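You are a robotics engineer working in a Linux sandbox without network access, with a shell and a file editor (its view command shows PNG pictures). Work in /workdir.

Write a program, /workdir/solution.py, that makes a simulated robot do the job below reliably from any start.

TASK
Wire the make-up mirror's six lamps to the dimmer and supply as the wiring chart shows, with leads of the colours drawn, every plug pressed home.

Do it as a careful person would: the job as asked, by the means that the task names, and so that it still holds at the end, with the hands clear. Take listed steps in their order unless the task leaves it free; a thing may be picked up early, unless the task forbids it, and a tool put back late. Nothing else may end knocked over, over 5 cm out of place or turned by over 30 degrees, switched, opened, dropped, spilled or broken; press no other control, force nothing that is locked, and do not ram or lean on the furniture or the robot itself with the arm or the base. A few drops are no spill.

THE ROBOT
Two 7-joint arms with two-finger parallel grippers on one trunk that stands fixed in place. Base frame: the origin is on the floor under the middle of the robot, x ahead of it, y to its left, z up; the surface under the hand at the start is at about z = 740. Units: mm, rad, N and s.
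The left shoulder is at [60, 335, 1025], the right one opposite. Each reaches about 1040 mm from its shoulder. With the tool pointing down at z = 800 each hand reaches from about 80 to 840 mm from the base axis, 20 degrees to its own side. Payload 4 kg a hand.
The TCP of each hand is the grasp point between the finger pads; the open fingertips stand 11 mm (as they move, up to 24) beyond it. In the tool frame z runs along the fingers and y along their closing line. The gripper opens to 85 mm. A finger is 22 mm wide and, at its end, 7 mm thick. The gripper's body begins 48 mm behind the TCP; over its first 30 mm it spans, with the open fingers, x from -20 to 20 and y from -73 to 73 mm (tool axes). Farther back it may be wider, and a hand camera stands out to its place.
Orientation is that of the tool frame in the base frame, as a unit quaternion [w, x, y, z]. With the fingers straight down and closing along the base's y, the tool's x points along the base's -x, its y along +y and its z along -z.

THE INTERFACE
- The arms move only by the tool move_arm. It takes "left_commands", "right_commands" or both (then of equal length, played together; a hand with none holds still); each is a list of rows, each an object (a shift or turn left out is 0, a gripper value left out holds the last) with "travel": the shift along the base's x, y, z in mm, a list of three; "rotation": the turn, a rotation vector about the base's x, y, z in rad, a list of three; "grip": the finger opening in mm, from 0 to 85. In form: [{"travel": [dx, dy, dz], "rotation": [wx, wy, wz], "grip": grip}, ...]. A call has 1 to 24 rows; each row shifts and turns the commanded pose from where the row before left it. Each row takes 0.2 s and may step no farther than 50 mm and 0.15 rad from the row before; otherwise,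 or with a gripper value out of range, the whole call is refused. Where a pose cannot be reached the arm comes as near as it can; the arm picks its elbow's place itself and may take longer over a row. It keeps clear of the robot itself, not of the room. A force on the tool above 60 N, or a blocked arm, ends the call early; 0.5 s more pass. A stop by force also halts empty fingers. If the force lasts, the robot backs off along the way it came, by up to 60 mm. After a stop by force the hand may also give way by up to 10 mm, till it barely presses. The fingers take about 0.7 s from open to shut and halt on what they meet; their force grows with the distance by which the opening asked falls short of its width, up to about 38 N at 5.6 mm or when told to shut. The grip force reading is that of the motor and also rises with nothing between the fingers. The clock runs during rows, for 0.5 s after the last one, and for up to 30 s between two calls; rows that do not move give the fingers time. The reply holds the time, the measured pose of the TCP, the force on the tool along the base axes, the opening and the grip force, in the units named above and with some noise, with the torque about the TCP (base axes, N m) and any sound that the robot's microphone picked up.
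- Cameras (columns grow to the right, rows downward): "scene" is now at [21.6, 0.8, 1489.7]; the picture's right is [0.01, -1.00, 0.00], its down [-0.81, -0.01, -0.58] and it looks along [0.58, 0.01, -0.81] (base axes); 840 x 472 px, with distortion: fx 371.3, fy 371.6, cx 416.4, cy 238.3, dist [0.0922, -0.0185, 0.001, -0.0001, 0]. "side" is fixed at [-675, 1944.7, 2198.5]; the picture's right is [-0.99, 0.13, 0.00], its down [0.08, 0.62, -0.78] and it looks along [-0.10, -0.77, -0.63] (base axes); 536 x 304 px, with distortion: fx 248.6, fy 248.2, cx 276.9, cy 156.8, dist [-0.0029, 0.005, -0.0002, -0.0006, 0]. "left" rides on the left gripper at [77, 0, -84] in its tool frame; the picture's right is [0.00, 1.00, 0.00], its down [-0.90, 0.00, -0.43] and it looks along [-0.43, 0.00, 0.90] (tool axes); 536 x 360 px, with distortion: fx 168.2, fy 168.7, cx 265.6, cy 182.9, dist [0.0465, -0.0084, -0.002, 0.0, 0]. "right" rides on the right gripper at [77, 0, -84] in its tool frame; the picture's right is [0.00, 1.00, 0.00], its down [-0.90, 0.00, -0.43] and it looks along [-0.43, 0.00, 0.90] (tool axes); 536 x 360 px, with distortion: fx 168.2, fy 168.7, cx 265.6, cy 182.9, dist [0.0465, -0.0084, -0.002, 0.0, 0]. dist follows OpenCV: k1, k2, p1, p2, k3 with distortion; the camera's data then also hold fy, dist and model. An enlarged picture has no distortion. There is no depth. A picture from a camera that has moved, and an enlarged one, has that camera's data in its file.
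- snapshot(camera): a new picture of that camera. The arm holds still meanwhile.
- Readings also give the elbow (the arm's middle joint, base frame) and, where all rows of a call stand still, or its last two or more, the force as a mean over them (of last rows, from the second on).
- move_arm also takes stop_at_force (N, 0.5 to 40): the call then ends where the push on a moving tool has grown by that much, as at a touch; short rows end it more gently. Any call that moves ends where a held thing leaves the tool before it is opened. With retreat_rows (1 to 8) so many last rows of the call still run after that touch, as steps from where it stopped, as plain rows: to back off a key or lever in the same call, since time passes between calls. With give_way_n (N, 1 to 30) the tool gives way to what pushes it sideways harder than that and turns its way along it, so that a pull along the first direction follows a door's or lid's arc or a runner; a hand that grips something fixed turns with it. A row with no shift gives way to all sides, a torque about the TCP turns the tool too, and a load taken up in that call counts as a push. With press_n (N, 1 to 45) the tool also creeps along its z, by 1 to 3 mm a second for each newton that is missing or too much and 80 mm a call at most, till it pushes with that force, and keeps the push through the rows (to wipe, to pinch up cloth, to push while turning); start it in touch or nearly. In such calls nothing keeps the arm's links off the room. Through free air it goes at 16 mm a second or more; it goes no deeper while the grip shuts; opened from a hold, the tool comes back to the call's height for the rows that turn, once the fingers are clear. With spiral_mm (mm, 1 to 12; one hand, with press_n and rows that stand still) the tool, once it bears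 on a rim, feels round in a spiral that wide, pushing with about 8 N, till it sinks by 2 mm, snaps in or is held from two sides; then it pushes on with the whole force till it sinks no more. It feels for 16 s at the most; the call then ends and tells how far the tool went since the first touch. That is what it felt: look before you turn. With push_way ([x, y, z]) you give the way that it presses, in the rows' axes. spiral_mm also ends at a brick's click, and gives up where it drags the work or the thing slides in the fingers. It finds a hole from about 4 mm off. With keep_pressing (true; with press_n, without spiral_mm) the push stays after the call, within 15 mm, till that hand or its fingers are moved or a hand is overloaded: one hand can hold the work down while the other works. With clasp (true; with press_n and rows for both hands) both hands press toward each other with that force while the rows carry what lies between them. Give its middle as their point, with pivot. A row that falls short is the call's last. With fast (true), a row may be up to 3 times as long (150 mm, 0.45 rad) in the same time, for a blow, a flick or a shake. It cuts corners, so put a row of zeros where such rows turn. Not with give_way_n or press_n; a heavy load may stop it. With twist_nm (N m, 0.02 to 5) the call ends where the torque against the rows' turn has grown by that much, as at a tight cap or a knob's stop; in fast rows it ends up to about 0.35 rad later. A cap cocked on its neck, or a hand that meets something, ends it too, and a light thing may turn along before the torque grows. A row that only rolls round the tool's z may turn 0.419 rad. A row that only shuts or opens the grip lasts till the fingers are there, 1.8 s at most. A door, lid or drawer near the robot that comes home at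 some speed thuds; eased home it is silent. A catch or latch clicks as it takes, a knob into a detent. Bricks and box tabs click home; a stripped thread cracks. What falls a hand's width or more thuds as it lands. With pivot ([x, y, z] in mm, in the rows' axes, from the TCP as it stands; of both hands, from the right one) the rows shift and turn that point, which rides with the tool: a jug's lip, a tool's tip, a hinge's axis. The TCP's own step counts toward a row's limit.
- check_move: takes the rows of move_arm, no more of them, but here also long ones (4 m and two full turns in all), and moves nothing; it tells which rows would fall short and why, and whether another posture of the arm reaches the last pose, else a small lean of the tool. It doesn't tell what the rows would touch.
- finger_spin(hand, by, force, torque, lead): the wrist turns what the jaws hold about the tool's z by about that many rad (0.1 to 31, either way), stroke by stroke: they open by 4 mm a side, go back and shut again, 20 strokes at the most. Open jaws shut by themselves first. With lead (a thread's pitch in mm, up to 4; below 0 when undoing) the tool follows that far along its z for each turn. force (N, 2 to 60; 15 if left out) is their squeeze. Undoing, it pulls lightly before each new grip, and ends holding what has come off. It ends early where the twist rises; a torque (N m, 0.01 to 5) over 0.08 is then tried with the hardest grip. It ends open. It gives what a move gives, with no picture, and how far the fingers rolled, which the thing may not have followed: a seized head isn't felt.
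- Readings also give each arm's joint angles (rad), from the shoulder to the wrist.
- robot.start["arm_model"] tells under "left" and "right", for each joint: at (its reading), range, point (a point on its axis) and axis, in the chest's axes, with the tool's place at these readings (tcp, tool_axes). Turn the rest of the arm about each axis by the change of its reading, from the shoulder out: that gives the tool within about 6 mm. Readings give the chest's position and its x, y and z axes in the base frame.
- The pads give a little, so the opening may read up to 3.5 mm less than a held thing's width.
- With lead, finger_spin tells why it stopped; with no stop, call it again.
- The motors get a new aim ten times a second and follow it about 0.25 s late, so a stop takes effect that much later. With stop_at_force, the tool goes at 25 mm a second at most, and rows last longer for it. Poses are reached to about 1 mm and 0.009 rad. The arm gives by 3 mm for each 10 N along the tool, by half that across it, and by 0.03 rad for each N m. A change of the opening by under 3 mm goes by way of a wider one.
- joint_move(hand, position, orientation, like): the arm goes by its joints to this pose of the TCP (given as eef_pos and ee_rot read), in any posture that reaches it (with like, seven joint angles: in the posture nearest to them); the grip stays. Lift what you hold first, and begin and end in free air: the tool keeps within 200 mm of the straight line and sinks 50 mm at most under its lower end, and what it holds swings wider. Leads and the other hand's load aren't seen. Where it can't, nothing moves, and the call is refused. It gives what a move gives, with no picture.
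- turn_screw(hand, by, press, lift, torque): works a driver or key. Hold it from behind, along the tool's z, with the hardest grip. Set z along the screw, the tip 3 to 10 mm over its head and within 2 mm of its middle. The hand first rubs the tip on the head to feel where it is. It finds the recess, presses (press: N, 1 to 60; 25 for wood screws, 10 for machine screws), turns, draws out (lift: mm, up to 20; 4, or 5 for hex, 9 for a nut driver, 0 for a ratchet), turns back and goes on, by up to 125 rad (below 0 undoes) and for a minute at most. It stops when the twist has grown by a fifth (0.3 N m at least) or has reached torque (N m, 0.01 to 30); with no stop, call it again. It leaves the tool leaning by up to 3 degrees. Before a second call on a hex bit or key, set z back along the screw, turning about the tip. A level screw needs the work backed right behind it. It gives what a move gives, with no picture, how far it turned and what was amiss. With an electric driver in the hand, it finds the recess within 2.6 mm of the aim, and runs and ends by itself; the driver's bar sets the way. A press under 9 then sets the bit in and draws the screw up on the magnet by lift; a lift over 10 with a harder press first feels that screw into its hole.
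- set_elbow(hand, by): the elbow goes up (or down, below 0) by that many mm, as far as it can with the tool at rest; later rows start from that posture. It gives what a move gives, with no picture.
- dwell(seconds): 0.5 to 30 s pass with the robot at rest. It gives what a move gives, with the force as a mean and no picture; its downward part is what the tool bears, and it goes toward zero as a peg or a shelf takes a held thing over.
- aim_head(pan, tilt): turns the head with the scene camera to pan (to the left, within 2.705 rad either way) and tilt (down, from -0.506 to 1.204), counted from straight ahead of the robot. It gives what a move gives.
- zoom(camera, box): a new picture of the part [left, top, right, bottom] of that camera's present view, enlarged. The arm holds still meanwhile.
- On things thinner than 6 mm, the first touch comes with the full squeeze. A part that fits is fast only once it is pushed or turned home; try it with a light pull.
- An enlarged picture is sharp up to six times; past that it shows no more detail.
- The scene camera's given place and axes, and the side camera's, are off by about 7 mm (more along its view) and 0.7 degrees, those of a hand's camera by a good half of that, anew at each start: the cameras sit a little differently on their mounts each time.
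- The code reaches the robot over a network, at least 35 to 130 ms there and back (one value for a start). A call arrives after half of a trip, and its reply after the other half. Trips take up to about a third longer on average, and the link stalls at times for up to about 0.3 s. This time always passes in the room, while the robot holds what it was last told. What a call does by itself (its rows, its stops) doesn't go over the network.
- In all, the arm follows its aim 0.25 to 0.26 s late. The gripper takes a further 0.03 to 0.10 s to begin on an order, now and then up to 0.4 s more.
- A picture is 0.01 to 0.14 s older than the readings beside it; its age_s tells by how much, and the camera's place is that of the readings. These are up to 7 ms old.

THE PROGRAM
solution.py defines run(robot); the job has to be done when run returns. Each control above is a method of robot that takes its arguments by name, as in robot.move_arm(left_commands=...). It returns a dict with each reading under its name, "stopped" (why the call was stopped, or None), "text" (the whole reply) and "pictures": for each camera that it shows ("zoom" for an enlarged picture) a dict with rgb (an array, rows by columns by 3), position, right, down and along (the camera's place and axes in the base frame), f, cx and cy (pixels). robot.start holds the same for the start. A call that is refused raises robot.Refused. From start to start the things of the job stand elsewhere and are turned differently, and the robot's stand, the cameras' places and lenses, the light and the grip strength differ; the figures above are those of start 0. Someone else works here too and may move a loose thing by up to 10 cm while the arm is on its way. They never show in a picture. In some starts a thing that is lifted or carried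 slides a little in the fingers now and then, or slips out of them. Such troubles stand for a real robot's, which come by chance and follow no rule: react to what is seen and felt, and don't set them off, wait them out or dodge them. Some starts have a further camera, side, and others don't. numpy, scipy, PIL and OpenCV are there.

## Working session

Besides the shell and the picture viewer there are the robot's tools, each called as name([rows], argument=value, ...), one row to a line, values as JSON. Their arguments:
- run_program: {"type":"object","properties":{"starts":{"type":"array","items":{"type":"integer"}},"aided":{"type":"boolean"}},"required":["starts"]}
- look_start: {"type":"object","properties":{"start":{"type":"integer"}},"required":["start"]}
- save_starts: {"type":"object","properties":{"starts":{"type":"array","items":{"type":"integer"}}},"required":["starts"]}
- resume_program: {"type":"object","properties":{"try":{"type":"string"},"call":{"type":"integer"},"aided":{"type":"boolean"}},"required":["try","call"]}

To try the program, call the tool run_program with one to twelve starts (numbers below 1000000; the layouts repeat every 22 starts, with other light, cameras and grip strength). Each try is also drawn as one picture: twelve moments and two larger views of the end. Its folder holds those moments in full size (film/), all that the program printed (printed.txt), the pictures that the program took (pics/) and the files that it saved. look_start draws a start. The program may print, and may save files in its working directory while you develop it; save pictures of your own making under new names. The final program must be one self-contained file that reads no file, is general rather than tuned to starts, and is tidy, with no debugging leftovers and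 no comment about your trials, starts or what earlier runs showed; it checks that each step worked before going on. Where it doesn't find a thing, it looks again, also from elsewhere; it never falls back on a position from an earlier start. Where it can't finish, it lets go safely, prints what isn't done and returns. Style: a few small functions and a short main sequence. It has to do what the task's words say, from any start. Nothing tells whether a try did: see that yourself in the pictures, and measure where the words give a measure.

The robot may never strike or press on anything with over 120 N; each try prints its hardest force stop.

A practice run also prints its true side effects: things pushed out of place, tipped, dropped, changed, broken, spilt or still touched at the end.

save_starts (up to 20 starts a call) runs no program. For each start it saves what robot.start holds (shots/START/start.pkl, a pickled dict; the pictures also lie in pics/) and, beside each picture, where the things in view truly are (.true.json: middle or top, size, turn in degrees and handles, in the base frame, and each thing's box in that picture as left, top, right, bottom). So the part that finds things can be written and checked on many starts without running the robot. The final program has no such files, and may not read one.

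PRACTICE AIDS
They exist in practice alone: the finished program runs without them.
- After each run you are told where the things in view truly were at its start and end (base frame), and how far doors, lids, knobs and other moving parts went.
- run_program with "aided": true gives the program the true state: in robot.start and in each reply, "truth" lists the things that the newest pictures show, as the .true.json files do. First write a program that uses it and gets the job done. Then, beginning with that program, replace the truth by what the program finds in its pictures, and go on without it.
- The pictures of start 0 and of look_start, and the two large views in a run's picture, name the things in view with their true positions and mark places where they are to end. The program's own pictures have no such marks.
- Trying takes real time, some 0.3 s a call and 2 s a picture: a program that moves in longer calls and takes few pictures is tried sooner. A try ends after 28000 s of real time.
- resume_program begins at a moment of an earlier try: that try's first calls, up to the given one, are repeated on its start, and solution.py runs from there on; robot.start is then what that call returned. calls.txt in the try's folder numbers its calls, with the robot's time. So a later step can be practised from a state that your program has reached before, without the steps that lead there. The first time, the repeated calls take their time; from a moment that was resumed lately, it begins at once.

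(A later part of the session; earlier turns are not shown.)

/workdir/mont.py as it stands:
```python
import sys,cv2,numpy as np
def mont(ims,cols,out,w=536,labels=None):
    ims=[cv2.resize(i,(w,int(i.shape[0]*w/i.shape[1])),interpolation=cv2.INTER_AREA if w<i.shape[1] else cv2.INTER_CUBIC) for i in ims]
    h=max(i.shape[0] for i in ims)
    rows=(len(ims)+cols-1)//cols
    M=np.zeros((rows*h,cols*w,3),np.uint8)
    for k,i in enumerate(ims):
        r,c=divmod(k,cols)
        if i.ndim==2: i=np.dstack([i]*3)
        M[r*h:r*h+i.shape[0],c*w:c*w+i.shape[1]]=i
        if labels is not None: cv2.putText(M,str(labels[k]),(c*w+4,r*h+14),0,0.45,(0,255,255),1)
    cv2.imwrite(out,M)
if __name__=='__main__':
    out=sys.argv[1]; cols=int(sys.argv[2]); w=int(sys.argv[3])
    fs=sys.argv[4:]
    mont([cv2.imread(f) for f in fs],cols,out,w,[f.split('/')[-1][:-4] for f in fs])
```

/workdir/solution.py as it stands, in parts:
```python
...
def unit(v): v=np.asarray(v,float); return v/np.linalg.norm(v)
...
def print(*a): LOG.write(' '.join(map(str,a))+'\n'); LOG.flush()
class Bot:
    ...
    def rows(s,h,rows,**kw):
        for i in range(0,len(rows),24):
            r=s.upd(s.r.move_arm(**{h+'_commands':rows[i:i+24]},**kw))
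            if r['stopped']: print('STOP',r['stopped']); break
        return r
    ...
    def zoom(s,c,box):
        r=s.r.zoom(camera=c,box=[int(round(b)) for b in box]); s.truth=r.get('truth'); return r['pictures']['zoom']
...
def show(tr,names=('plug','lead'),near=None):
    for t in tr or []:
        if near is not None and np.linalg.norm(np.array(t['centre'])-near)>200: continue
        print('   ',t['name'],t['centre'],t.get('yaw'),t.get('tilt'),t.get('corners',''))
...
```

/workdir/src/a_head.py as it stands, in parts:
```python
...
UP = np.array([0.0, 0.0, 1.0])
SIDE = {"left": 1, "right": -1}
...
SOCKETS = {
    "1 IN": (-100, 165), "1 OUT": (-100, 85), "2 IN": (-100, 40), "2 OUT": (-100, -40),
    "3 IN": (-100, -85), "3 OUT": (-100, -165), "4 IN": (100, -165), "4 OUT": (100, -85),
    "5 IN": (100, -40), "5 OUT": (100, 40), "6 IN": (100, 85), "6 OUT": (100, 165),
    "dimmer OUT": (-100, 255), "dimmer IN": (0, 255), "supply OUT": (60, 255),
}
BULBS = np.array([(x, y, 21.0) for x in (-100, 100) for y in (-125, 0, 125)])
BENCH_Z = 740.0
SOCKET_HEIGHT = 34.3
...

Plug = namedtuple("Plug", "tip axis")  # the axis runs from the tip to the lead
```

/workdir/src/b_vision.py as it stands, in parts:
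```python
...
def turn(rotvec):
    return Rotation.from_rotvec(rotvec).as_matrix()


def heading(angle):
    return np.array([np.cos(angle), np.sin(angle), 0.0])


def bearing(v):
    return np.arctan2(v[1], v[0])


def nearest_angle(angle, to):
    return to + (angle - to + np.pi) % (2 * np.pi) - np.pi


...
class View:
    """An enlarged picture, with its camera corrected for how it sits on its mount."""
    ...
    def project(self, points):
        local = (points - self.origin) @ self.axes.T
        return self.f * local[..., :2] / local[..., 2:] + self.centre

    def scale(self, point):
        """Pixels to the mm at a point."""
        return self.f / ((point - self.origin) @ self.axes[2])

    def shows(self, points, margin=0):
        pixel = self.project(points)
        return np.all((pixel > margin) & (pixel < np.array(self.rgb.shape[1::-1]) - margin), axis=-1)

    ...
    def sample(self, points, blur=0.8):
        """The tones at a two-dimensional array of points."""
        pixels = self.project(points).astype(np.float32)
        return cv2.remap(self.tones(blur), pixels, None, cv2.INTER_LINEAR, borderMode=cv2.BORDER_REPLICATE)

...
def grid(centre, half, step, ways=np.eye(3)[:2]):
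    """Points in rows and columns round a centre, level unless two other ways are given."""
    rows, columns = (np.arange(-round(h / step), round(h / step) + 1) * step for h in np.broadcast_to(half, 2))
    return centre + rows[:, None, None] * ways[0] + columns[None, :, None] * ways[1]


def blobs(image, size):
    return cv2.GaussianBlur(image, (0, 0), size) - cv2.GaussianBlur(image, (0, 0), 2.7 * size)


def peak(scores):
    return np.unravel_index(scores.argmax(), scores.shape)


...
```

View /workdir/v/a.png

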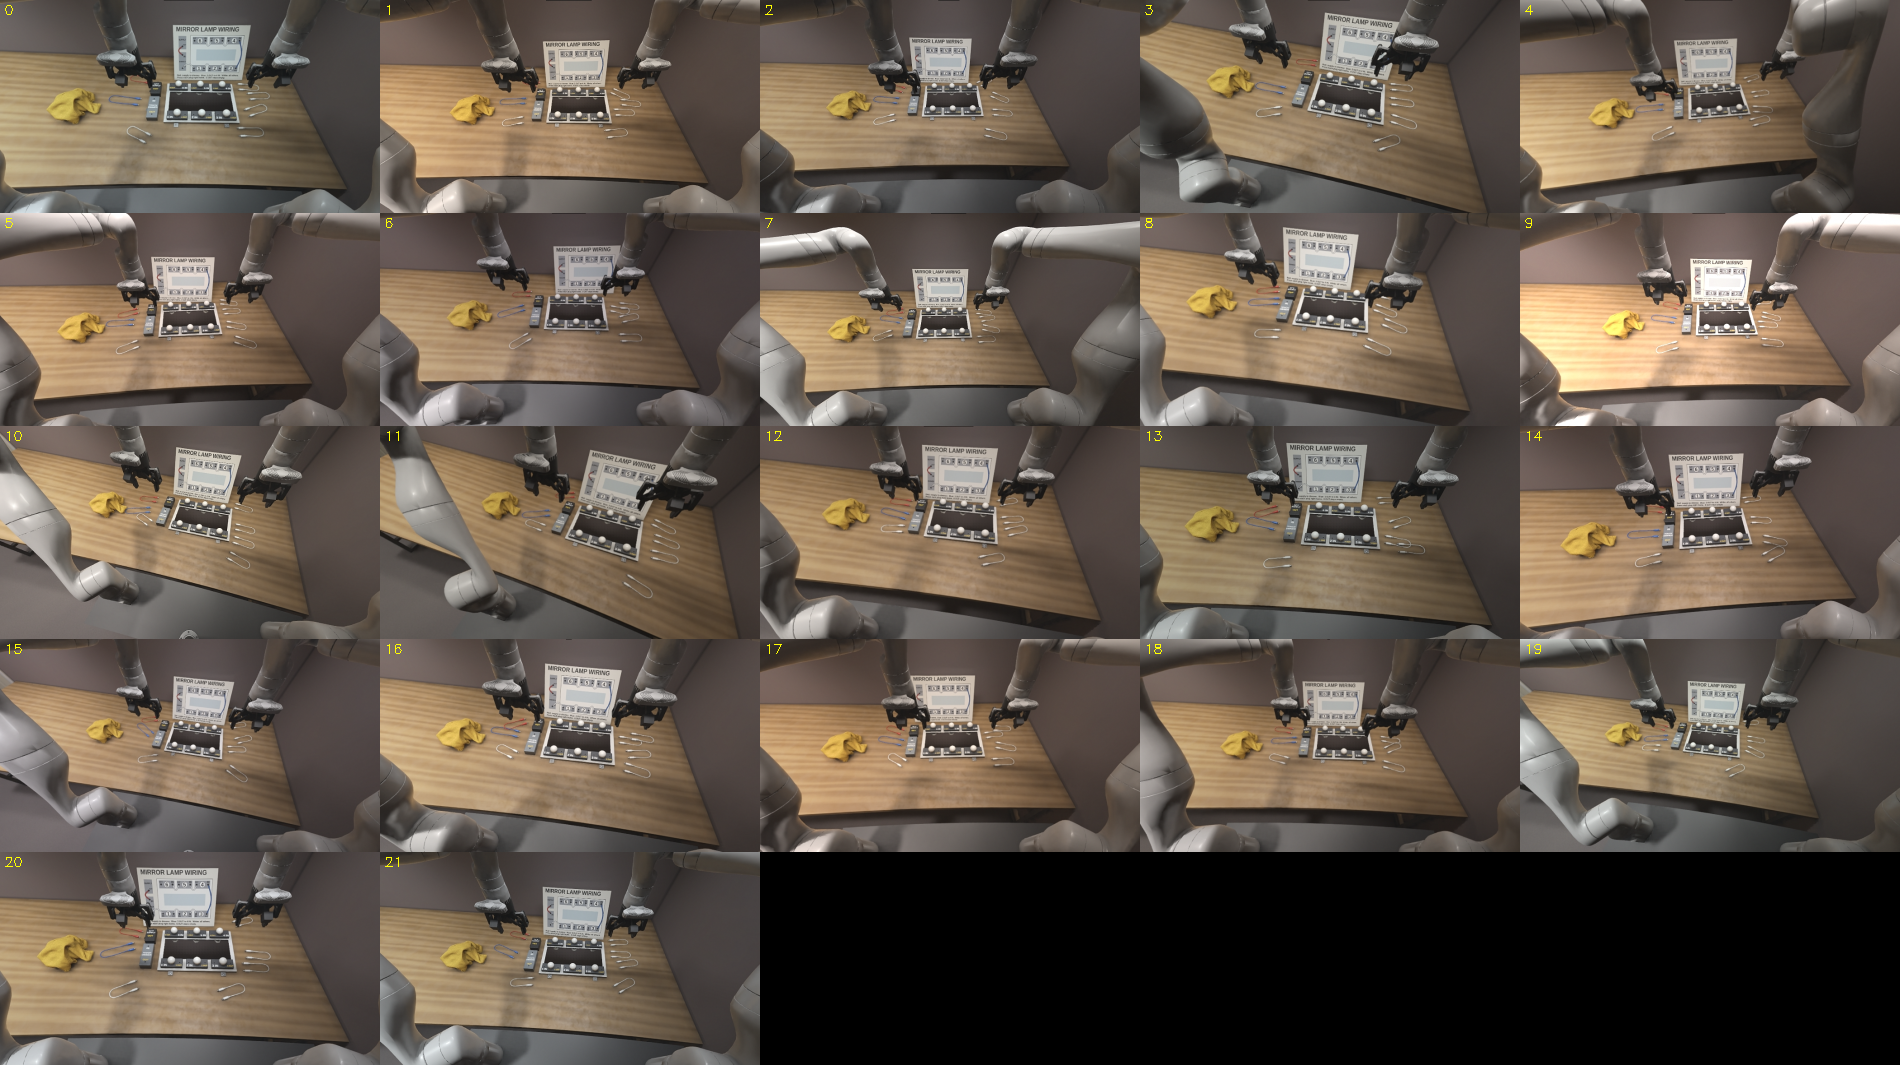

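```bash
cd /workdir && cat > src/c_rig.py <<'E'


# ------------------------------------------------------------------ moving

class Pose(namedtuple("Pose", "at facing lean", defaults=[np.zeros(3)])):
    """A hand's TCP, the bearing of its camera, and the way and angle by which it leans from upright."""

    @property
    def axes(self):
        x = heading(self.facing)
        return turn(np.cross(UP, self.lean)) @ np.c_[x, np.cross(x, UP), -UP]

    def shifted(self, by):
        return self._replace(at=self.at + by)

    def to_tool(self, plug):
        return Plug((plug.tip - self.at) @ self.axes, plug.axis @ self.axes)

    def to_base(self, plug):
        return Plug(self.at + self.axes @ plug.tip, self.axes @ plug.axis)

    def arm(self, hand):
        """The line from the shoulder to the wrist."""
        return self.at - WRIST * self.axes[:, 2] - SHOULDER * (1, SIDE[hand], 1)


def pose_of(at, axes):
    back = -axes[:, 2]
    lean = heading(bearing(back)) * np.arccos(min(back[2], 1))
    return Pose(at, bearing(turn(np.cross(lean, UP)) @ axes[:, 0]), lean)


class Rig:
    """The robot with its newest readings."""

    def __init__(self, robot):
        self.robot, self.state = robot, dict(robot.start)
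        self.mounts = {camera: np.zeros(6) for camera in CAMERAS}
        self.first_pictures = robot.start["pictures"]
        self.first_poses = {hand: self.pose(hand) for hand in SIDE}

    def call(self, control, **arguments):
        reply = getattr(self.robot, control)(**arguments)
        self.state.update(reply)
        return reply

    def pose(self, hand):
        """The hand's pose, its bearing counted on from the arm's as the last joint has turned."""
        axes = Rotation.from_quat(np.roll(self.state[hand + "_ee_rot"], -1)).as_matrix()
        pose = pose_of(np.array(self.state[hand + "_eef_pos"]), axes)
        turned = bearing(pose.arm(hand)) + SIDE[hand] * self.state[hand + "_joint angles"][6]
        return pose._replace(facing=nearest_angle(pose.facing, turned))

    def play(self, rows, **options):
        """Play each hand's rows, in as many calls as that takes."""
        for first in range(0, max(map(len, rows.values())), 24):
            reply = self.call("move_arm", **{f"{hand}_commands": rows[hand][first:first + 24] for hand in rows}, **options)
            if reply["stopped"]:
                break
        return reply

    def rows_to(self, hand, goal, count):
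        start = self.pose(hand)
        poses = [Pose(*(a + (b - a) * t for a, b in zip(start, goal))) for t in np.linspace(0, 1, count + 1)]
        return [{"travel": (b.at - a.at).tolist(), "rotation": Rotation.from_matrix(b.axes @ a.axes.T).as_rotvec().tolist()}
                for a, b in zip(poses, poses[1:])]

    def move(self, goals, step=40, rest=0, **options):
        """Move one hand or both in a straight line, turning the way round that the wrist allows."""
        goals = {hand: goal._replace(facing=nearest_angle(goal.facing, bearing(goal.arm(hand))))
                 for hand, goal in goals.items()}
        count = 1
        for hand, goal in goals.items():
            shift, roll, tilt = (np.linalg.norm(b - a) for a, b in zip(self.pose(hand), goal))
            count = max(count, int(shift / step) + 1, int(np.hypot(roll, tilt) / 0.14) + 1)
        reply = self.play({hand: self.rows_to(hand, goal, count) + [STILL] * rest for hand, goal in goals.items()}, **options)
        if reply["stopped"] and not options:
            raise Setback(reply["stopped"])
        return reply

    def settle(self, hand, goal, within=0.8):
        """Move to a pose and take up what error is left."""
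        for _ in range(3):
            self.move({hand: goal}, step=15, rest=2)
            if np.linalg.norm(self.pose(hand).at - goal.at) < within:
                break

    def grip(self, hand, opening):
        self.play({hand: [{"grip": opening}]})

    def park(self):
        """Bring both hands to the sides, out of the head's view, with the elbows up."""
        goals = {hand: Pose(PARK * (1, side, 1), 0.0) for hand, side in SIDE.items()}
        self.move(goals)
        for hand, goal in goals.items():
            if abs(self.state[hand + "_joint angles"][2]) > 0.3:
                try:
                    self.call("joint_move", hand=hand, position=goal.at.tolist(), orientation=[0, 1, 0, 0], like=ELBOW_UP)
                except self.robot.Refused:
                    self.call("set_elbow", hand=hand, by=200)

    def look(self, camera, point, half):
        """An enlarged view that reaches at least so far from a point on every side."""
        lens, seen = self.first_pictures[camera], point
        if camera in SIDE:
            now, first = self.pose(camera), self.first_poses[camera]
            seen = first.at + first.axes @ ((point - now.at) @ now.axes)
        local = np.array([lens[key] for key in ("right", "down", "along")]) @ (seen - lens["position"])
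        slope = local[:2] / local[2]
        size = np.array(lens["rgb"].shape[1::-1])
        extent = size * np.clip(half * lens["f"] / local[2] / size[1], 0.04, 0.5)
        pixel = lens["f"] * slope * (1 + lens.get("dist", [0])[0] * (slope @ slope)) + (lens["cx"], lens["cy"])
        pixel = np.clip(pixel, extent, size - extent)
        reply = self.robot.zoom(camera=camera, box=np.rint(np.r_[pixel - extent, pixel + extent]).astype(int).tolist())
        return View(reply["pictures"]["zoom"], self.mounts[camera])
E
cat > src/d_mirror.py <<'E'


# ------------------------------------------------------ finding the mirror

class Mirror(namedtuple("Mirror", "centre yaw")):
    def to_base(self, points):
        return self.centre + np.asarray(points) @ turn(self.yaw * UP).T

    def to_own(self, points):
        return (points - self.centre) @ turn(self.yaw * UP)

    def sockets(self, names=SOCKETS):
        return self.to_base([(*SOCKETS[name], 0) for name in names])


def find_bulbs(view, step=3.0):
    """The mirror's rough place, from the six bright balls of its lamps; None if they don't show."""
    plan = grid(np.array([620, 0, BENCH_Z + SOCKET_HEIGHT + BULBS[0, 2]]), (420, 600), step)
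    spots = np.minimum(blobs(view.sample(plan).min(2), 9 / step), 0.45) * view.shows(plan)
    best = (0.25, None)
    for yaw in np.radians(np.arange(-40, 41)):
        offsets = np.rint(BULBS @ turn(yaw * UP).T / step).astype(int)
        scores = np.mean([np.roll(spots, -offset[:2], (0, 1)) for offset in offsets], axis=0)
        if scores.max() > best[0]:
            best = (scores.max(), Mirror(plan[peak(scores)] - BULBS[0, 2] * UP, yaw))
    return best[1]


def hole_scores(view, centre, radius, step=0.2):
    """Points round a centre, and how much each looks like an empty socket: a dark hole in a bright ring."""
    r = np.linalg.norm(grid(0, 6, step), axis=2).astype(np.float32)
    pattern = np.clip((r - 2.8) / 0.5, 0, 1) + 0.5 * np.exp(-((r - 3.6) / 0.4) ** 2)
    grey = view.sample(grid(centre, radius + 6, step), blur=0.4).mean(2)
    scores = cv2.matchTemplate(grey, pattern, cv2.TM_CCOEFF_NORMED, mask=np.float32((r > 1.5) & (r < 5.6)))
    return grid(centre, radius, step), np.where(abs(scores) <= 1, scores, 0)


def sight_sockets(view, mirror, radius):
    """The numbers and the pixels of the sockets that show, all shifted alike from where they are expected."""
    sockets = mirror.sockets()
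    numbers = np.flatnonzero(view.shows(sockets, 10) & (unit(view.origin - sockets)[:, 2] > 0.45))
    maps = [hole_scores(view, sockets[number], radius) for number in numbers]
    sightings = []
    if maps:
        shift = peak(sum(maximum_filter(scores, 25) ** 3 for _, scores in maps))
        for number, (points, scores) in zip(numbers, maps):
            scores = scores * (np.linalg.norm(points - points[shift], axis=2) < 7)
            if scores.max() > 0.75:
                sightings.append((number, view.project(points[peak(scores)])))
    return [np.array(column) for column in zip(*sightings)] if len(sightings) >= 3 else None


def adjust(rig, mirror, sightings):
    """Solve for the mirror's place and the cameras' mounts together; gives the mirror and the typical miss."""
    def misses(values):
        sockets, mounts = Mirror(values[:3], values[3]).sockets(), dict(zip(CAMERAS, values[4:].reshape(3, 6)))
        parts = [mount * np.repeat((0.015, 6), 3) for mount in mounts.values()]
        for camera, picture, numbers, pixels in sightings:
            view = View(picture, mounts[camera])
            parts.append(((view.project(sockets[numbers]) - pixels).T / view.scale(sockets[numbers])).ravel())
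        return np.concatenate(parts)

    start = np.r_[mirror.centre, mirror.yaw, np.ravel([rig.mounts[camera] for camera in CAMERAS])]
    fit = least_squares(misses, start, loss="soft_l1", f_scale=0.5, x_scale="jac")
    rig.mounts = dict(zip(CAMERAS, fit.x[4:].reshape(3, 6)))
    return Mirror(fit.x[:3], fit.x[3]), np.median(abs(fit.fun))


def measure_mirror(rig):
    """Find the mirror with the head, then sight its sockets from several sides with each hand."""
    rig.park()
    mirror = find_bulbs(rig.look("scene", np.array([620, 0, BENCH_Z]), 330))
    if mirror is None:
        raise Setback("the mirror doesn't show")
    sightings = []

    def sight(camera, spot, half, radius):
        view = rig.look(camera, mirror.to_base(spot), half)
        found = sight_sockets(view, mirror, radius)
        if found:
            sightings.append((camera, view.picture, *found))

    for y in (-60, 150):
        sight("scene", (0, y, 0), 125, 36)
    mirror, _ = adjust(rig, mirror, sightings)
    for hand, side in SIDE.items():
        for number, (facing, toward, lean) in enumerate(SIGHTING_POSES):
            pose = Pose(0, side * facing, lean * heading(side * toward))
            spot = np.array([-40, 30 * side, 0])
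            eye = mirror.to_base(spot) + 240 * unit(UP - pose.axes @ CAMERA_ALONG)
            rig.move({hand: pose.shifted(eye - pose.axes @ CAMERA_AT)}, rest=4)
            sight(hand, spot, 170, 12 if number else 36)
            mirror, miss = adjust(rig, mirror, sightings)
        rig.park()
    if miss > 0.8 or any(sum(s[0] == hand for s in sightings) < 3 for hand in SIDE):
        raise Setback("the sockets don't show clearly")
    return mirror
E
python3 - <<'E'
s=open('/workdir/src/a_head.py').read()
s=s.replace('''Plug = namedtuple("Plug", "tip axis")  # the axis runs from the tip to the lead
''','''# The robot. Places on a hand are in its tool frame.
CAMERAS = ("scene", "left", "right")
CAMERA_AT, CAMERA_ALONG = np.array([77, 0, -84]), np.array([-0.43, 0, 0.9])
SHOULDER, WRIST, ARM = np.array([60, 335, 1025]), 310, 735
PARK = np.array([420, 335, 1020])
ELBOW_UP = [0, 0.2, 0, 1.7, 0, 1.25, 0]
SIGHTING_POSES = np.radians([(0, 180, 20), (-90, 90, 25), (-20, 0, 0), (90, 110, 25), (90, 90, -5)])
STILL = {"travel": [0, 0, 0]}

Plug = namedtuple("Plug", "tip axis")  # the axis runs from the tip to the lead


class Setback(Exception):
    """A step didn't work out."""
''')
open('/workdir/src/a_head.py','w').write(s)
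E
cat > dev/wrap.py <<'E'


# ---- development only
import builtins, pickle, time, traceback
np.set_printoptions(precision=2, suppress=True, linewidth=200)
_LOG = open("log.txt", "w")
def log(*a):
    _LOG.write(" ".join(("%.2f" % x if isinstance(x, (float, np.floating)) else str(x)) for x in a) + "\n"); _LOG.flush()
class Spy:
    def __init__(s, robot):
        s._r, s.Refused, s.n, s.truth = robot, robot.Refused, 0, None
        s.start = dict(robot.start)
        if "arm_model" not in s.start or len(s.start.get("pictures", {})) < 3:
            s.start.update(s.dwell(seconds=0.5))
            s.start["pictures"] = {c: s.snapshot(camera=c)["pictures"][c] for c in CAMERAS}
    def __getattr__(s, name):
        def call(**kw):
            s.n += 1
            try:
                r = getattr(s._r, name)(**kw)
            except s._r.Refused as e:
                log("  #", s.n, name, "REFUSED", e); raise
            s.truth = r.get("truth", s.truth)
            if name in ("zoom", "snapshot"):
                log("  #", s.n, name, kw); return r
            hands = [h for h in SIDE if h + "_commands" in kw or kw.get("hand") == h]
            extra = [l for l in r["text"].split("\n") if not l.startswith(("left_", "right_", "time", "chest", "head")) and "allow" not in l]
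            opts = {k: v for k, v in kw.items() if k in ("stop_at_force", "press_n")}
            if "time" in r:
                log("  #", s.n, name, "t", r["time"], *[f"{h[0].upper()} {r[h+'_eef_pos']} F{r[h+'_contact_force']} w{r[h+'_grip_width']} q{np.round(r[h+'_joint angles'],1).tolist()} ey{r[h+'_elbow'][1]:.0f}" for h in hands], opts or "", extra or "")
            else:
                log("  #", s.n, name, extra)
            return r
        return call
def trace(name, show):
    owner, _, attr = name.rpartition(".")
    f = getattr(globals()[owner], attr) if owner else globals()[attr]
    def g(*a, **k):
        try:
            r = f(*a, **k)
        except Setback as e:
            log(name, "SETBACK", e); raise
        log(name, *show(r, *a)); return r
    setattr(globals()[owner], attr, g) if owner else globals().__setitem__(attr, g)
E
cat > mk.sh <<'E'
#!/bin/sh
# mk.sh [experiment]: without an argument builds the clean program
cd /workdir
if [ -n "$1" ]; then cat src/[a-z]_*.py dev/wrap.py dev/$1.py > solution.py; else cat src/[a-z]_*.py > solution.py; fi
python3 -m py_compile solution.py && wc -l solution.py
E
chmod +x mk.sh
cat > dev/x1.py <<'E'
trace("adjust", lambda r, rig, m, s: (r[0].centre, r[0].yaw*100, r[1], [len(x[2]) for x in s], *[(v*np.repeat((1,100),3)) for v in rig.mounts.values()]))
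def run(robot):
    rig = Rig(Spy(robot))
    mirror = measure_mirror(rig)
    pickle.dump((tuple(mirror), rig.mounts), open("cal.pkl", "wb"))
    print(mirror.centre, mirror.yaw, rig.state["time"])
    T = []
    for x in (-200, 130):
        for y in (-280, 300):
            rig.look("scene", mirror.to_base((x, y, -30)), 175); T.append(rig.robot.truth)
    pickle.dump(T, open("truth.pkl", "wb"))
E
./mk.sh x1
```

```text
490 solution.py
```

run_program(starts=[0,11], aided=true)

```text
start 0: the program ran to its end; ended at 91 s after 38 calls; force stops 0; side effects: none; picture: runs/011_start0/film.png
truly, at the start (base frame, mm): red link lead middle [781.0, 303.0, 743.0]; red barrel plug middle [744.0, 236.0, 745.0], turned -17.0 degrees; red barrel plug middle [787.0, 227.0, 745.0], turned 176.0 degrees; blue link lead middle [613.0, 367.0, 742.0]; blue barrel plug middle [578.0, 278.0, 745.0], turned -8.0 degrees; blue barrel plug middle [622.0, 272.0, 745.0], turned 171.0 degrees; white link lead middle [412.0, 252.0, 743.0]; white barrel plug middle [361.0, 203.0, 745.0], turned -33.0 degrees; white barrel plug middle [399.0, 182.0, 745.0], turned 157.0 degrees; white link lead middle [421.0, -347.0, 743.0]; white barrel plug middle [395.0, -280.0, 745.0], turned 7.0 degrees; white barrel plug middle [439.0, -278.0, 745.0], turned 178.0 degrees; white link lead middle [564.0, -404.0, 743.0]; white barrel plug middle [518.0, -350.0, 745.0], turned 27.0 degrees; white barrel plug middle [558.0, -333.0, 745.0], turned -162.0 degrees; white link lead middle [657.0, -440.0, 743.0]
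truly, at the end (base frame, mm): red link lead middle [781.0, 303.0, 743.0]; red barrel plug middle [744.0, 236.0, 745.0], turned -17.0 degrees; red barrel plug middle [787.0, 227.0, 745.0], turned 176.0 degrees; blue link lead middle [613.0, 367.0, 742.0]; blue barrel plug middle [578.0, 278.0, 745.0], turned -8.0 degrees; blue barrel plug middle [622.0, 272.0, 745.0], turned 171.0 degrees; white link lead middle [412.0, 252.0, 743.0]; white barrel plug middle [361.0, 203.0, 745.0], turned -33.0 degrees; white barrel plug middle [399.0, 182.0, 745.0], turned 157.0 degrees; white link lead middle [421.0, -347.0, 743.0]; white barrel plug middle [395.0, -280.0, 745.0], turned 7.0 degrees; white barrel plug middle [439.0, -278.0, 745.0], turned 178.0 degrees; white link lead middle [564.0, -404.0, 743.0]; white barrel plug middle [518.0, -350.0, 745.0], turned 27.0 degrees; white barrel plug middle [558.0, -333.0, 745.0], turned -162.0 degrees; white link lead middle [657.0, -440.0, 743.0]
[599.22 -78.64 773.86] 0.000995325253010158 90.6

start 11: the program ran to its end; ended at 91 s after 38 calls; force stops 0; side effects: none; picture: runs/011_start11/film.png
truly, at the start (base frame, mm): red link lead middle [793.0, 363.0, 743.0]; red barrel plug middle [801.0, 287.0, 745.0], turned 17.0 degrees; red barrel plug middle [841.0, 304.0, 745.0], turned -150.0 degrees; blue link lead middle [568.0, 472.0, 742.0]; blue barrel plug middle [589.0, 378.0, 745.0], turned 26.0 degrees; blue barrel plug middle [628.0, 397.0, 745.0], turned -155.0 degrees; white link lead middle [500.0, 442.0, 743.0]; white barrel plug middle [470.0, 377.0, 745.0], turned -11.0 degrees; white barrel plug middle [514.0, 372.0, 745.0], turned 179.0 degrees; white link lead middle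 [334.0, -211.0, 743.0]; white barrel plug middle [331.0, -140.0, 745.0], turned -11.0 degrees; white barrel plug middle [374.0, -151.0, 745.0], turned 159.0 degrees; white link lead middle [543.0, -318.0, 743.0]; white barrel plug middle [514.0, -253.0, 745.0], turned 10.0 degrees; white barrel plug middle [558.0, -248.0, 745.0], turned -179.0 degrees; white link lead middle [636.0, -325.0, 743.0]
truly, at the end (base frame, mm): red link lead middle [793.0, 363.0, 743.0]; red barrel plug middle [801.0, 287.0, 745.0], turned 17.0 degrees; red barrel plug middle [841.0, 304.0, 745.0], turned -150.0 degrees; blue link lead middle [568.0, 472.0, 742.0]; blue barrel plug middle [589.0, 378.0, 745.0], turned 26.0 degrees; blue barrel plug middle [628.0, 397.0, 745.0], turned -155.0 degrees; white link lead middle [500.0, 442.0, 743.0]; white barrel plug middle [470.0, 377.0, 745.0], turned -11.0 degrees; white barrel plug middle [514.0, 372.0, 745.0], turned 179.0 degrees; white link lead middle [334.0, -211.0, 743.0]; white barrel plug middle [331.0, -140.0, 745.0], turned -11.0 degrees; white barrel plug middle [374.0, -151.0, 745.0], turned 159.0 degrees; white link lead middle [543.0, -318.0, 743.0]; white barrel plug middle [514.0, -253.0, 745.0], turned 10.0 degrees; white barrel plug middle [558.0, -248.0, 745.0], turned -179.0 degrees; white link lead middle [636.0, -325.0, 743.0]
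[599.01  19.48 773.93] 0.002823625812930789 90.6
```

```bash
cd /workdir; cut -c1-260 runs/011_start11/log.txt; grep adjust runs/011_start0/log.txt | tail -1; python3 mont.py v/a.png 5 380 runs/011_start11/pics/*zoom.png
```

```text
  # 1 move_arm t 3.00 L [402.8, 277.5, 1072.5] F[0.2, -0.6, -0.1] w85.0 q[2.5, -1.1, 0.9, 1.7, 0.9, 2.0, 3.1] ey552 R [435.7, -203.8, 1070.1] F[0.3, -0.6, -0.1] w85.3 q[-0.4, 1.1, -2.1, 1.5, 1.0, 2.1, 3.1] ey-477  ['left hand out of reach, approached as far as
  # 2 joint_move t 12.50 L [419.8, 334.4, 1019.9] F[-0.3, 0.7, 0.8] w85.0 q[-0.0, 0.2, -0.0, 1.8, 0.0, 1.2, 0.0] ey337  
  # 3 joint_move t 22.10 R [420.2, -335.6, 1019.9] F[-1.0, 0.4, -0.2] w85.3 q[-0.1, 0.2, -0.1, 1.8, 0.0, 1.2, 0.0] ey-340  
  # 4 zoom {'camera': 'scene', 'box': [287, 103, 720, 347]}
  # 5 zoom {'camera': 'scene', 'box': [436, 182, 610, 280]}
  # 6 zoom {'camera': 'scene', 'box': [360, 162, 527, 256]}
adjust [586.27  14.16 784.3 ] -0.26 0.01 [10, 10] [-0.    0.    0.    0.67 -0.01  0.  ] [ 0. -0.  0. -0. -0. -0.] [ 0. -0. -0. -0.  0.  0.]
  # 7 move_arm t 26.70 L [515.1, 42.8, 918.3] F[-0.3, -0.9, 0.3] w85.0 q[0.7, 0.5, -0.0, 1.7, 0.4, 0.7, -0.9] ey210  
  # 8 zoom {'camera': 'left', 'box': [87, 54, 443, 293]}
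adjust [592.41  16.8  780.27] -0.31 0.03 [10, 10, 6] [-0.62 -3.3   7.16  0.67  0.02  0.05] [ 2.88  6.54 -3.29 -0.59 -0.11 -1.  ] [-0. -0.  0.  0.  0.  0.]
  # 9 move_arm t 31.40 L [551.8, 80.2, 911.5] F[0.3, 0.1, -1.0] w85.0 q[-0.3, 0.8, -0.9, 1.5, 0.3, 0.9, 1.0] ey421  
  # 10 zoom {'camera': 'left', 'box': [88, 62, 443, 300]}
adjust [599.47  19.78 779.82] 0.28 0.03 [10, 10, 6, 8] [ 2.15 -8.34 11.17  0.67 -0.31 -0.44] [ 0.02 -0.23 -3.47 -0.52 -0.02 -1.56] [ 0.  0. -0. -0.  0.  0.]
  # 11 move_arm t 35.00 L [536.4, 58.5, 929.3] F[0.0, -0.6, -0.4] w85.0 q[0.3, 0.7, -0.3, 1.3, 0.2, 1.2, -0.3] ey250  
  # 12 zoom {'camera': 'left', 'box': [83, 20, 448, 265]}
adjust [599.26  19.71 773.88] 0.53 0.03 [10, 10, 6, 8, 10] [ 3.5  -4.37 15.64  0.67 -0.46 -0.65] [ 0.34 -0.37  2.32 -0.5  -0.02 -1.84] [-0. -0. -0. -0. -0. -0.]
  # 13 move_arm t 39.70 L [553.7, 45.8, 945.6] F[-0.4, -0.3, -0.6] w85.0 q[0.3, 0.5, -0.1, 1.6, -0.4, 0.8, -1.7] ey276  
  # 14 zoom {'camera': 'left', 'box': [57, 0, 447, 262]}
adjust [599.33  19.57 774.18] 0.38 0.04 [10, 10, 6, 8, 10, 6] [ 2.84 -4.82 15.58  0.67 -0.37 -0.52] [ 0.25 -0.46  1.93 -0.52 -0.02 -1.67] [ 0. -0.  0. -0. -0. -0.]
  # 15 move_arm t 44.10 L [553.8, 36.9, 937.0] F[0.2, 0.8, -0.2] w85.0 q[1.1, 1.2, 1.8, 1.5, -1.5, 1.8, -3.1] ey-19  ['left hand out of reach, approached as far as the arm can: row 15 (row 15: joint 7 at its end (1 is at the shoulder); short by 1.0 mm and 0.12
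  # 16 move_arm t 45.00 L [554.1, 37.9, 936.8] F[0.2, 0.3, 0.9] w85.0 q[1.1, 1.2, 1.8, 1.5, -1.5, 1.8, -3.1] ey-22  ['left hand out of reach, approached as far as the arm can: row 1 (row 1: joint 7 at its end (1 is at the shoulder); short by 1.0 mm and 0.14 ra
  # 17 move_arm t 46.00 L [554.1, 38.0, 936.7] F[0.5, -0.2, 0.2] w85.0 q[1.1, 1.2, 1.8, 1.5, -1.5, 1.8, -3.1] ey-22  
  # 18 zoom {'camera': 'left', 'box': [132, 49, 472, 277]}
adjust [599.27  19.62 774.21] 0.33 0.04 [10, 10, 6, 8, 10, 6, 8] [ 2.52 -4.88 15.59  0.67 -0.34 -0.48] [ 0.24 -0.31  1.92 -0.49 -0.04 -1.63] [ 0.  0.  0. -0. -0. -0.]
  # 19 move_arm t 47.10 L [554.1, 37.9, 936.7] F[-0.1, 0.4, -0.7] w85.0 q[1.1, 1.2, 1.8, 1.5, -1.5, 1.8, -3.1] ey-22 R [420.2, -335.4, 1019.8] F[-0.1, 1.8, -0.4] w85.3 q[-0.1, 0.2, -0.1, 1.8, 0.0, 1.2, 0.0] ey-340  ['left hand out of reach, approached as far a
  # 20 joint_move t 57.10 L [419.6, 335.3, 1019.7] F[0.1, 0.5, -0.6] w85.0 q[-0.0, 0.2, 0.0, 1.8, -0.0, 1.2, 0.0] ey336  
  # 21 move_arm t 60.30 R [527.4, -9.4, 909.0] F[-0.1, 0.0, -0.6] w85.3 q[0.7, 0.6, -0.0, 1.6, 0.4, 0.7, -1.0] ey-189  
  # 22 zoom {'camera': 'right', 'box': [90, 55, 444, 293]}
adjust [599.27  19.62 774.21] 0.33 0.04 [10, 10, 6, 8, 10, 6, 8, 8] [ 2.52 -4.88 15.59  0.67 -0.34 -0.48] [ 0.24 -0.31  1.92 -0.49 -0.04 -1.63] [ 2.89  1.31  1.44 -0.11  0.39  0.03]
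  # 23 move_arm t 64.90 R [559.3, -45.2, 905.5] F[-0.2, 0.0, -0.3] w85.3 q[-0.2, 0.9, -0.9, 1.5, 0.3, 0.9, 0.9] ey-396  
  # 24 zoom {'camera': 'right', 'box': [89, 61, 444, 300]}
adjust [599.13  19.64 774.43] 0.26 0.08 [10, 10, 6, 8, 10, 6, 8, 8, 9] [ 2.07 -5.03 15.42  0.67 -0.3  -0.42] [ 0.33 -0.12  1.8  -0.46 -0.09 -1.57] [3.74 2.85 1.3  0.26 0.24 0.01]
  # 25 move_arm t 68.60 R [536.9, -18.3, 925.0] F[-0.6, 0.3, 0.2] w85.3 q[0.4, 0.7, -0.3, 1.2, 0.2, 1.2, -0.4] ey-222  
  # 26 zoom {'camera': 'right', 'box': [86, 23, 448, 266]}
adjust [599.1   19.66 774.45] 0.34 0.09 [10, 10, 6, 8, 10, 6, 8, 8, 9, 8] [ 2.46 -4.88 15.3   0.67 -0.35 -0.49] [ 0.3  -0.12  1.8  -0.47 -0.05 -1.65] [ 3.5   2.28  1.21  0.06  0.29 -0.06]
  # 27 move_arm t 73.20 R [553.2, -5.5, 946.2] F[-0.6, 0.9, 0.6] w85.3 q[0.4, 0.6, -0.1, 1.5, -0.4, 0.8, -1.8] ey-256  
  # 28 zoom {'camera': 'right', 'box': [85, 0, 478, 264]}
adjust [599.07  19.5  774.02] 0.25 0.10 [10, 10, 6, 8, 10, 6, 8, 8, 9, 8, 5] [ 2.14 -4.72 15.71  0.67 -0.3  -0.41] [ 0.41 -0.31  2.25 -0.46 -0.09 -1.56] [ 3.4   2.16  1.66 -0.01  0.32  0.04]
  # 29 move_arm t 77.90 R [552.8, 0.3, 937.6] F[0.3, -0.7, 0.4] w85.3 q[1.1, 1.3, 1.8, 1.4, -1.6, 1.9, -3.1] ey29  ['right hand out of reach, approached as far as the arm can: row 14 (row 14: joint 7 at its end (1 is at the shoulder); short by 2.0 mm and 0.122
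  # 30 move_arm t 78.80 R [553.0, -0.0, 937.6] F[-0.4, 0.7, 0.1] w85.3 q[1.1, 1.3, 1.8, 1.4, -1.6, 1.9, -3.1] ey29  ['right hand out of reach, approached as far as the arm can: row 1 (row 1: joint 7 at its end (1 is at the shoulder); short by 1.0 mm and 0.14 r
  # 31 move_arm t 79.80 R [553.0, -0.0, 937.5] F[-0.7, 0.7, 0.9] w85.3 q[1.1, 1.3, 1.8, 1.4, -1.6, 1.9, -3.1] ey29  
  # 32 zoom {'camera': 'right', 'box': [58, 45, 400, 275]}
adjust [599.01  19.48 773.93] 0.28 0.11 [10, 10, 6, 8, 10, 6, 8, 8, 9, 8, 5, 8] [ 2.31 -4.56 15.71  0.67 -0.31 -0.44] [ 0.43 -0.35  2.38 -0.47 -0.09 -1.59] [ 3.28  1.85  1.64 -0.15  0.37  0.05]
  # 33 move_arm t 80.90 L [419.7, 335.2, 1019.7] F[-0.7, 0.0, -0.3] w85.0 q[-0.0, 0.2, 0.0, 1.8, -0.0, 1.2, 0.0] ey336 R [552.1, -0.2, 937.7] F[-0.7, -0.1, 0.2] w85.3 q[1.1, 1.2, 1.8, 1.5, -1.6, 1.8, -3.1] ey29  ['right hand out of reach, approached as far as 
  # 34 joint_move t 90.60 R [419.7, -334.6, 1019.7] F[0.7, 0.2, -0.3] w85.3 q[-0.0, 0.2, -0.0, 1.8, 0.0, 1.2, 0.0] ey-338  
  # 35 zoom {'camera': 'scene', 'box': [464, 256, 745, 414]}
  # 36 zoom {'camera': 'scene', 'box': [238, 186, 483, 324]}
  # 37 zoom {'camera': 'scene', 'box': [497, 156, 726, 284]}
  # 38 zoom {'camera': 'scene', 'box': [305, 111, 509, 225]}
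adjust [599.22 -78.64 773.86] 0.10 0.09 [11, 11, 6, 8, 9, 6, 5, 8, 9, 8, 7, 8] [ 3.41 -7.44 -5.22 -0.31  1.63 -0.49] [-2.68  2.54 -0.53 -0.52 -0.1  -0.13] [ 2.42  2.79  1.92 -0.17  0.28  0.73]
```

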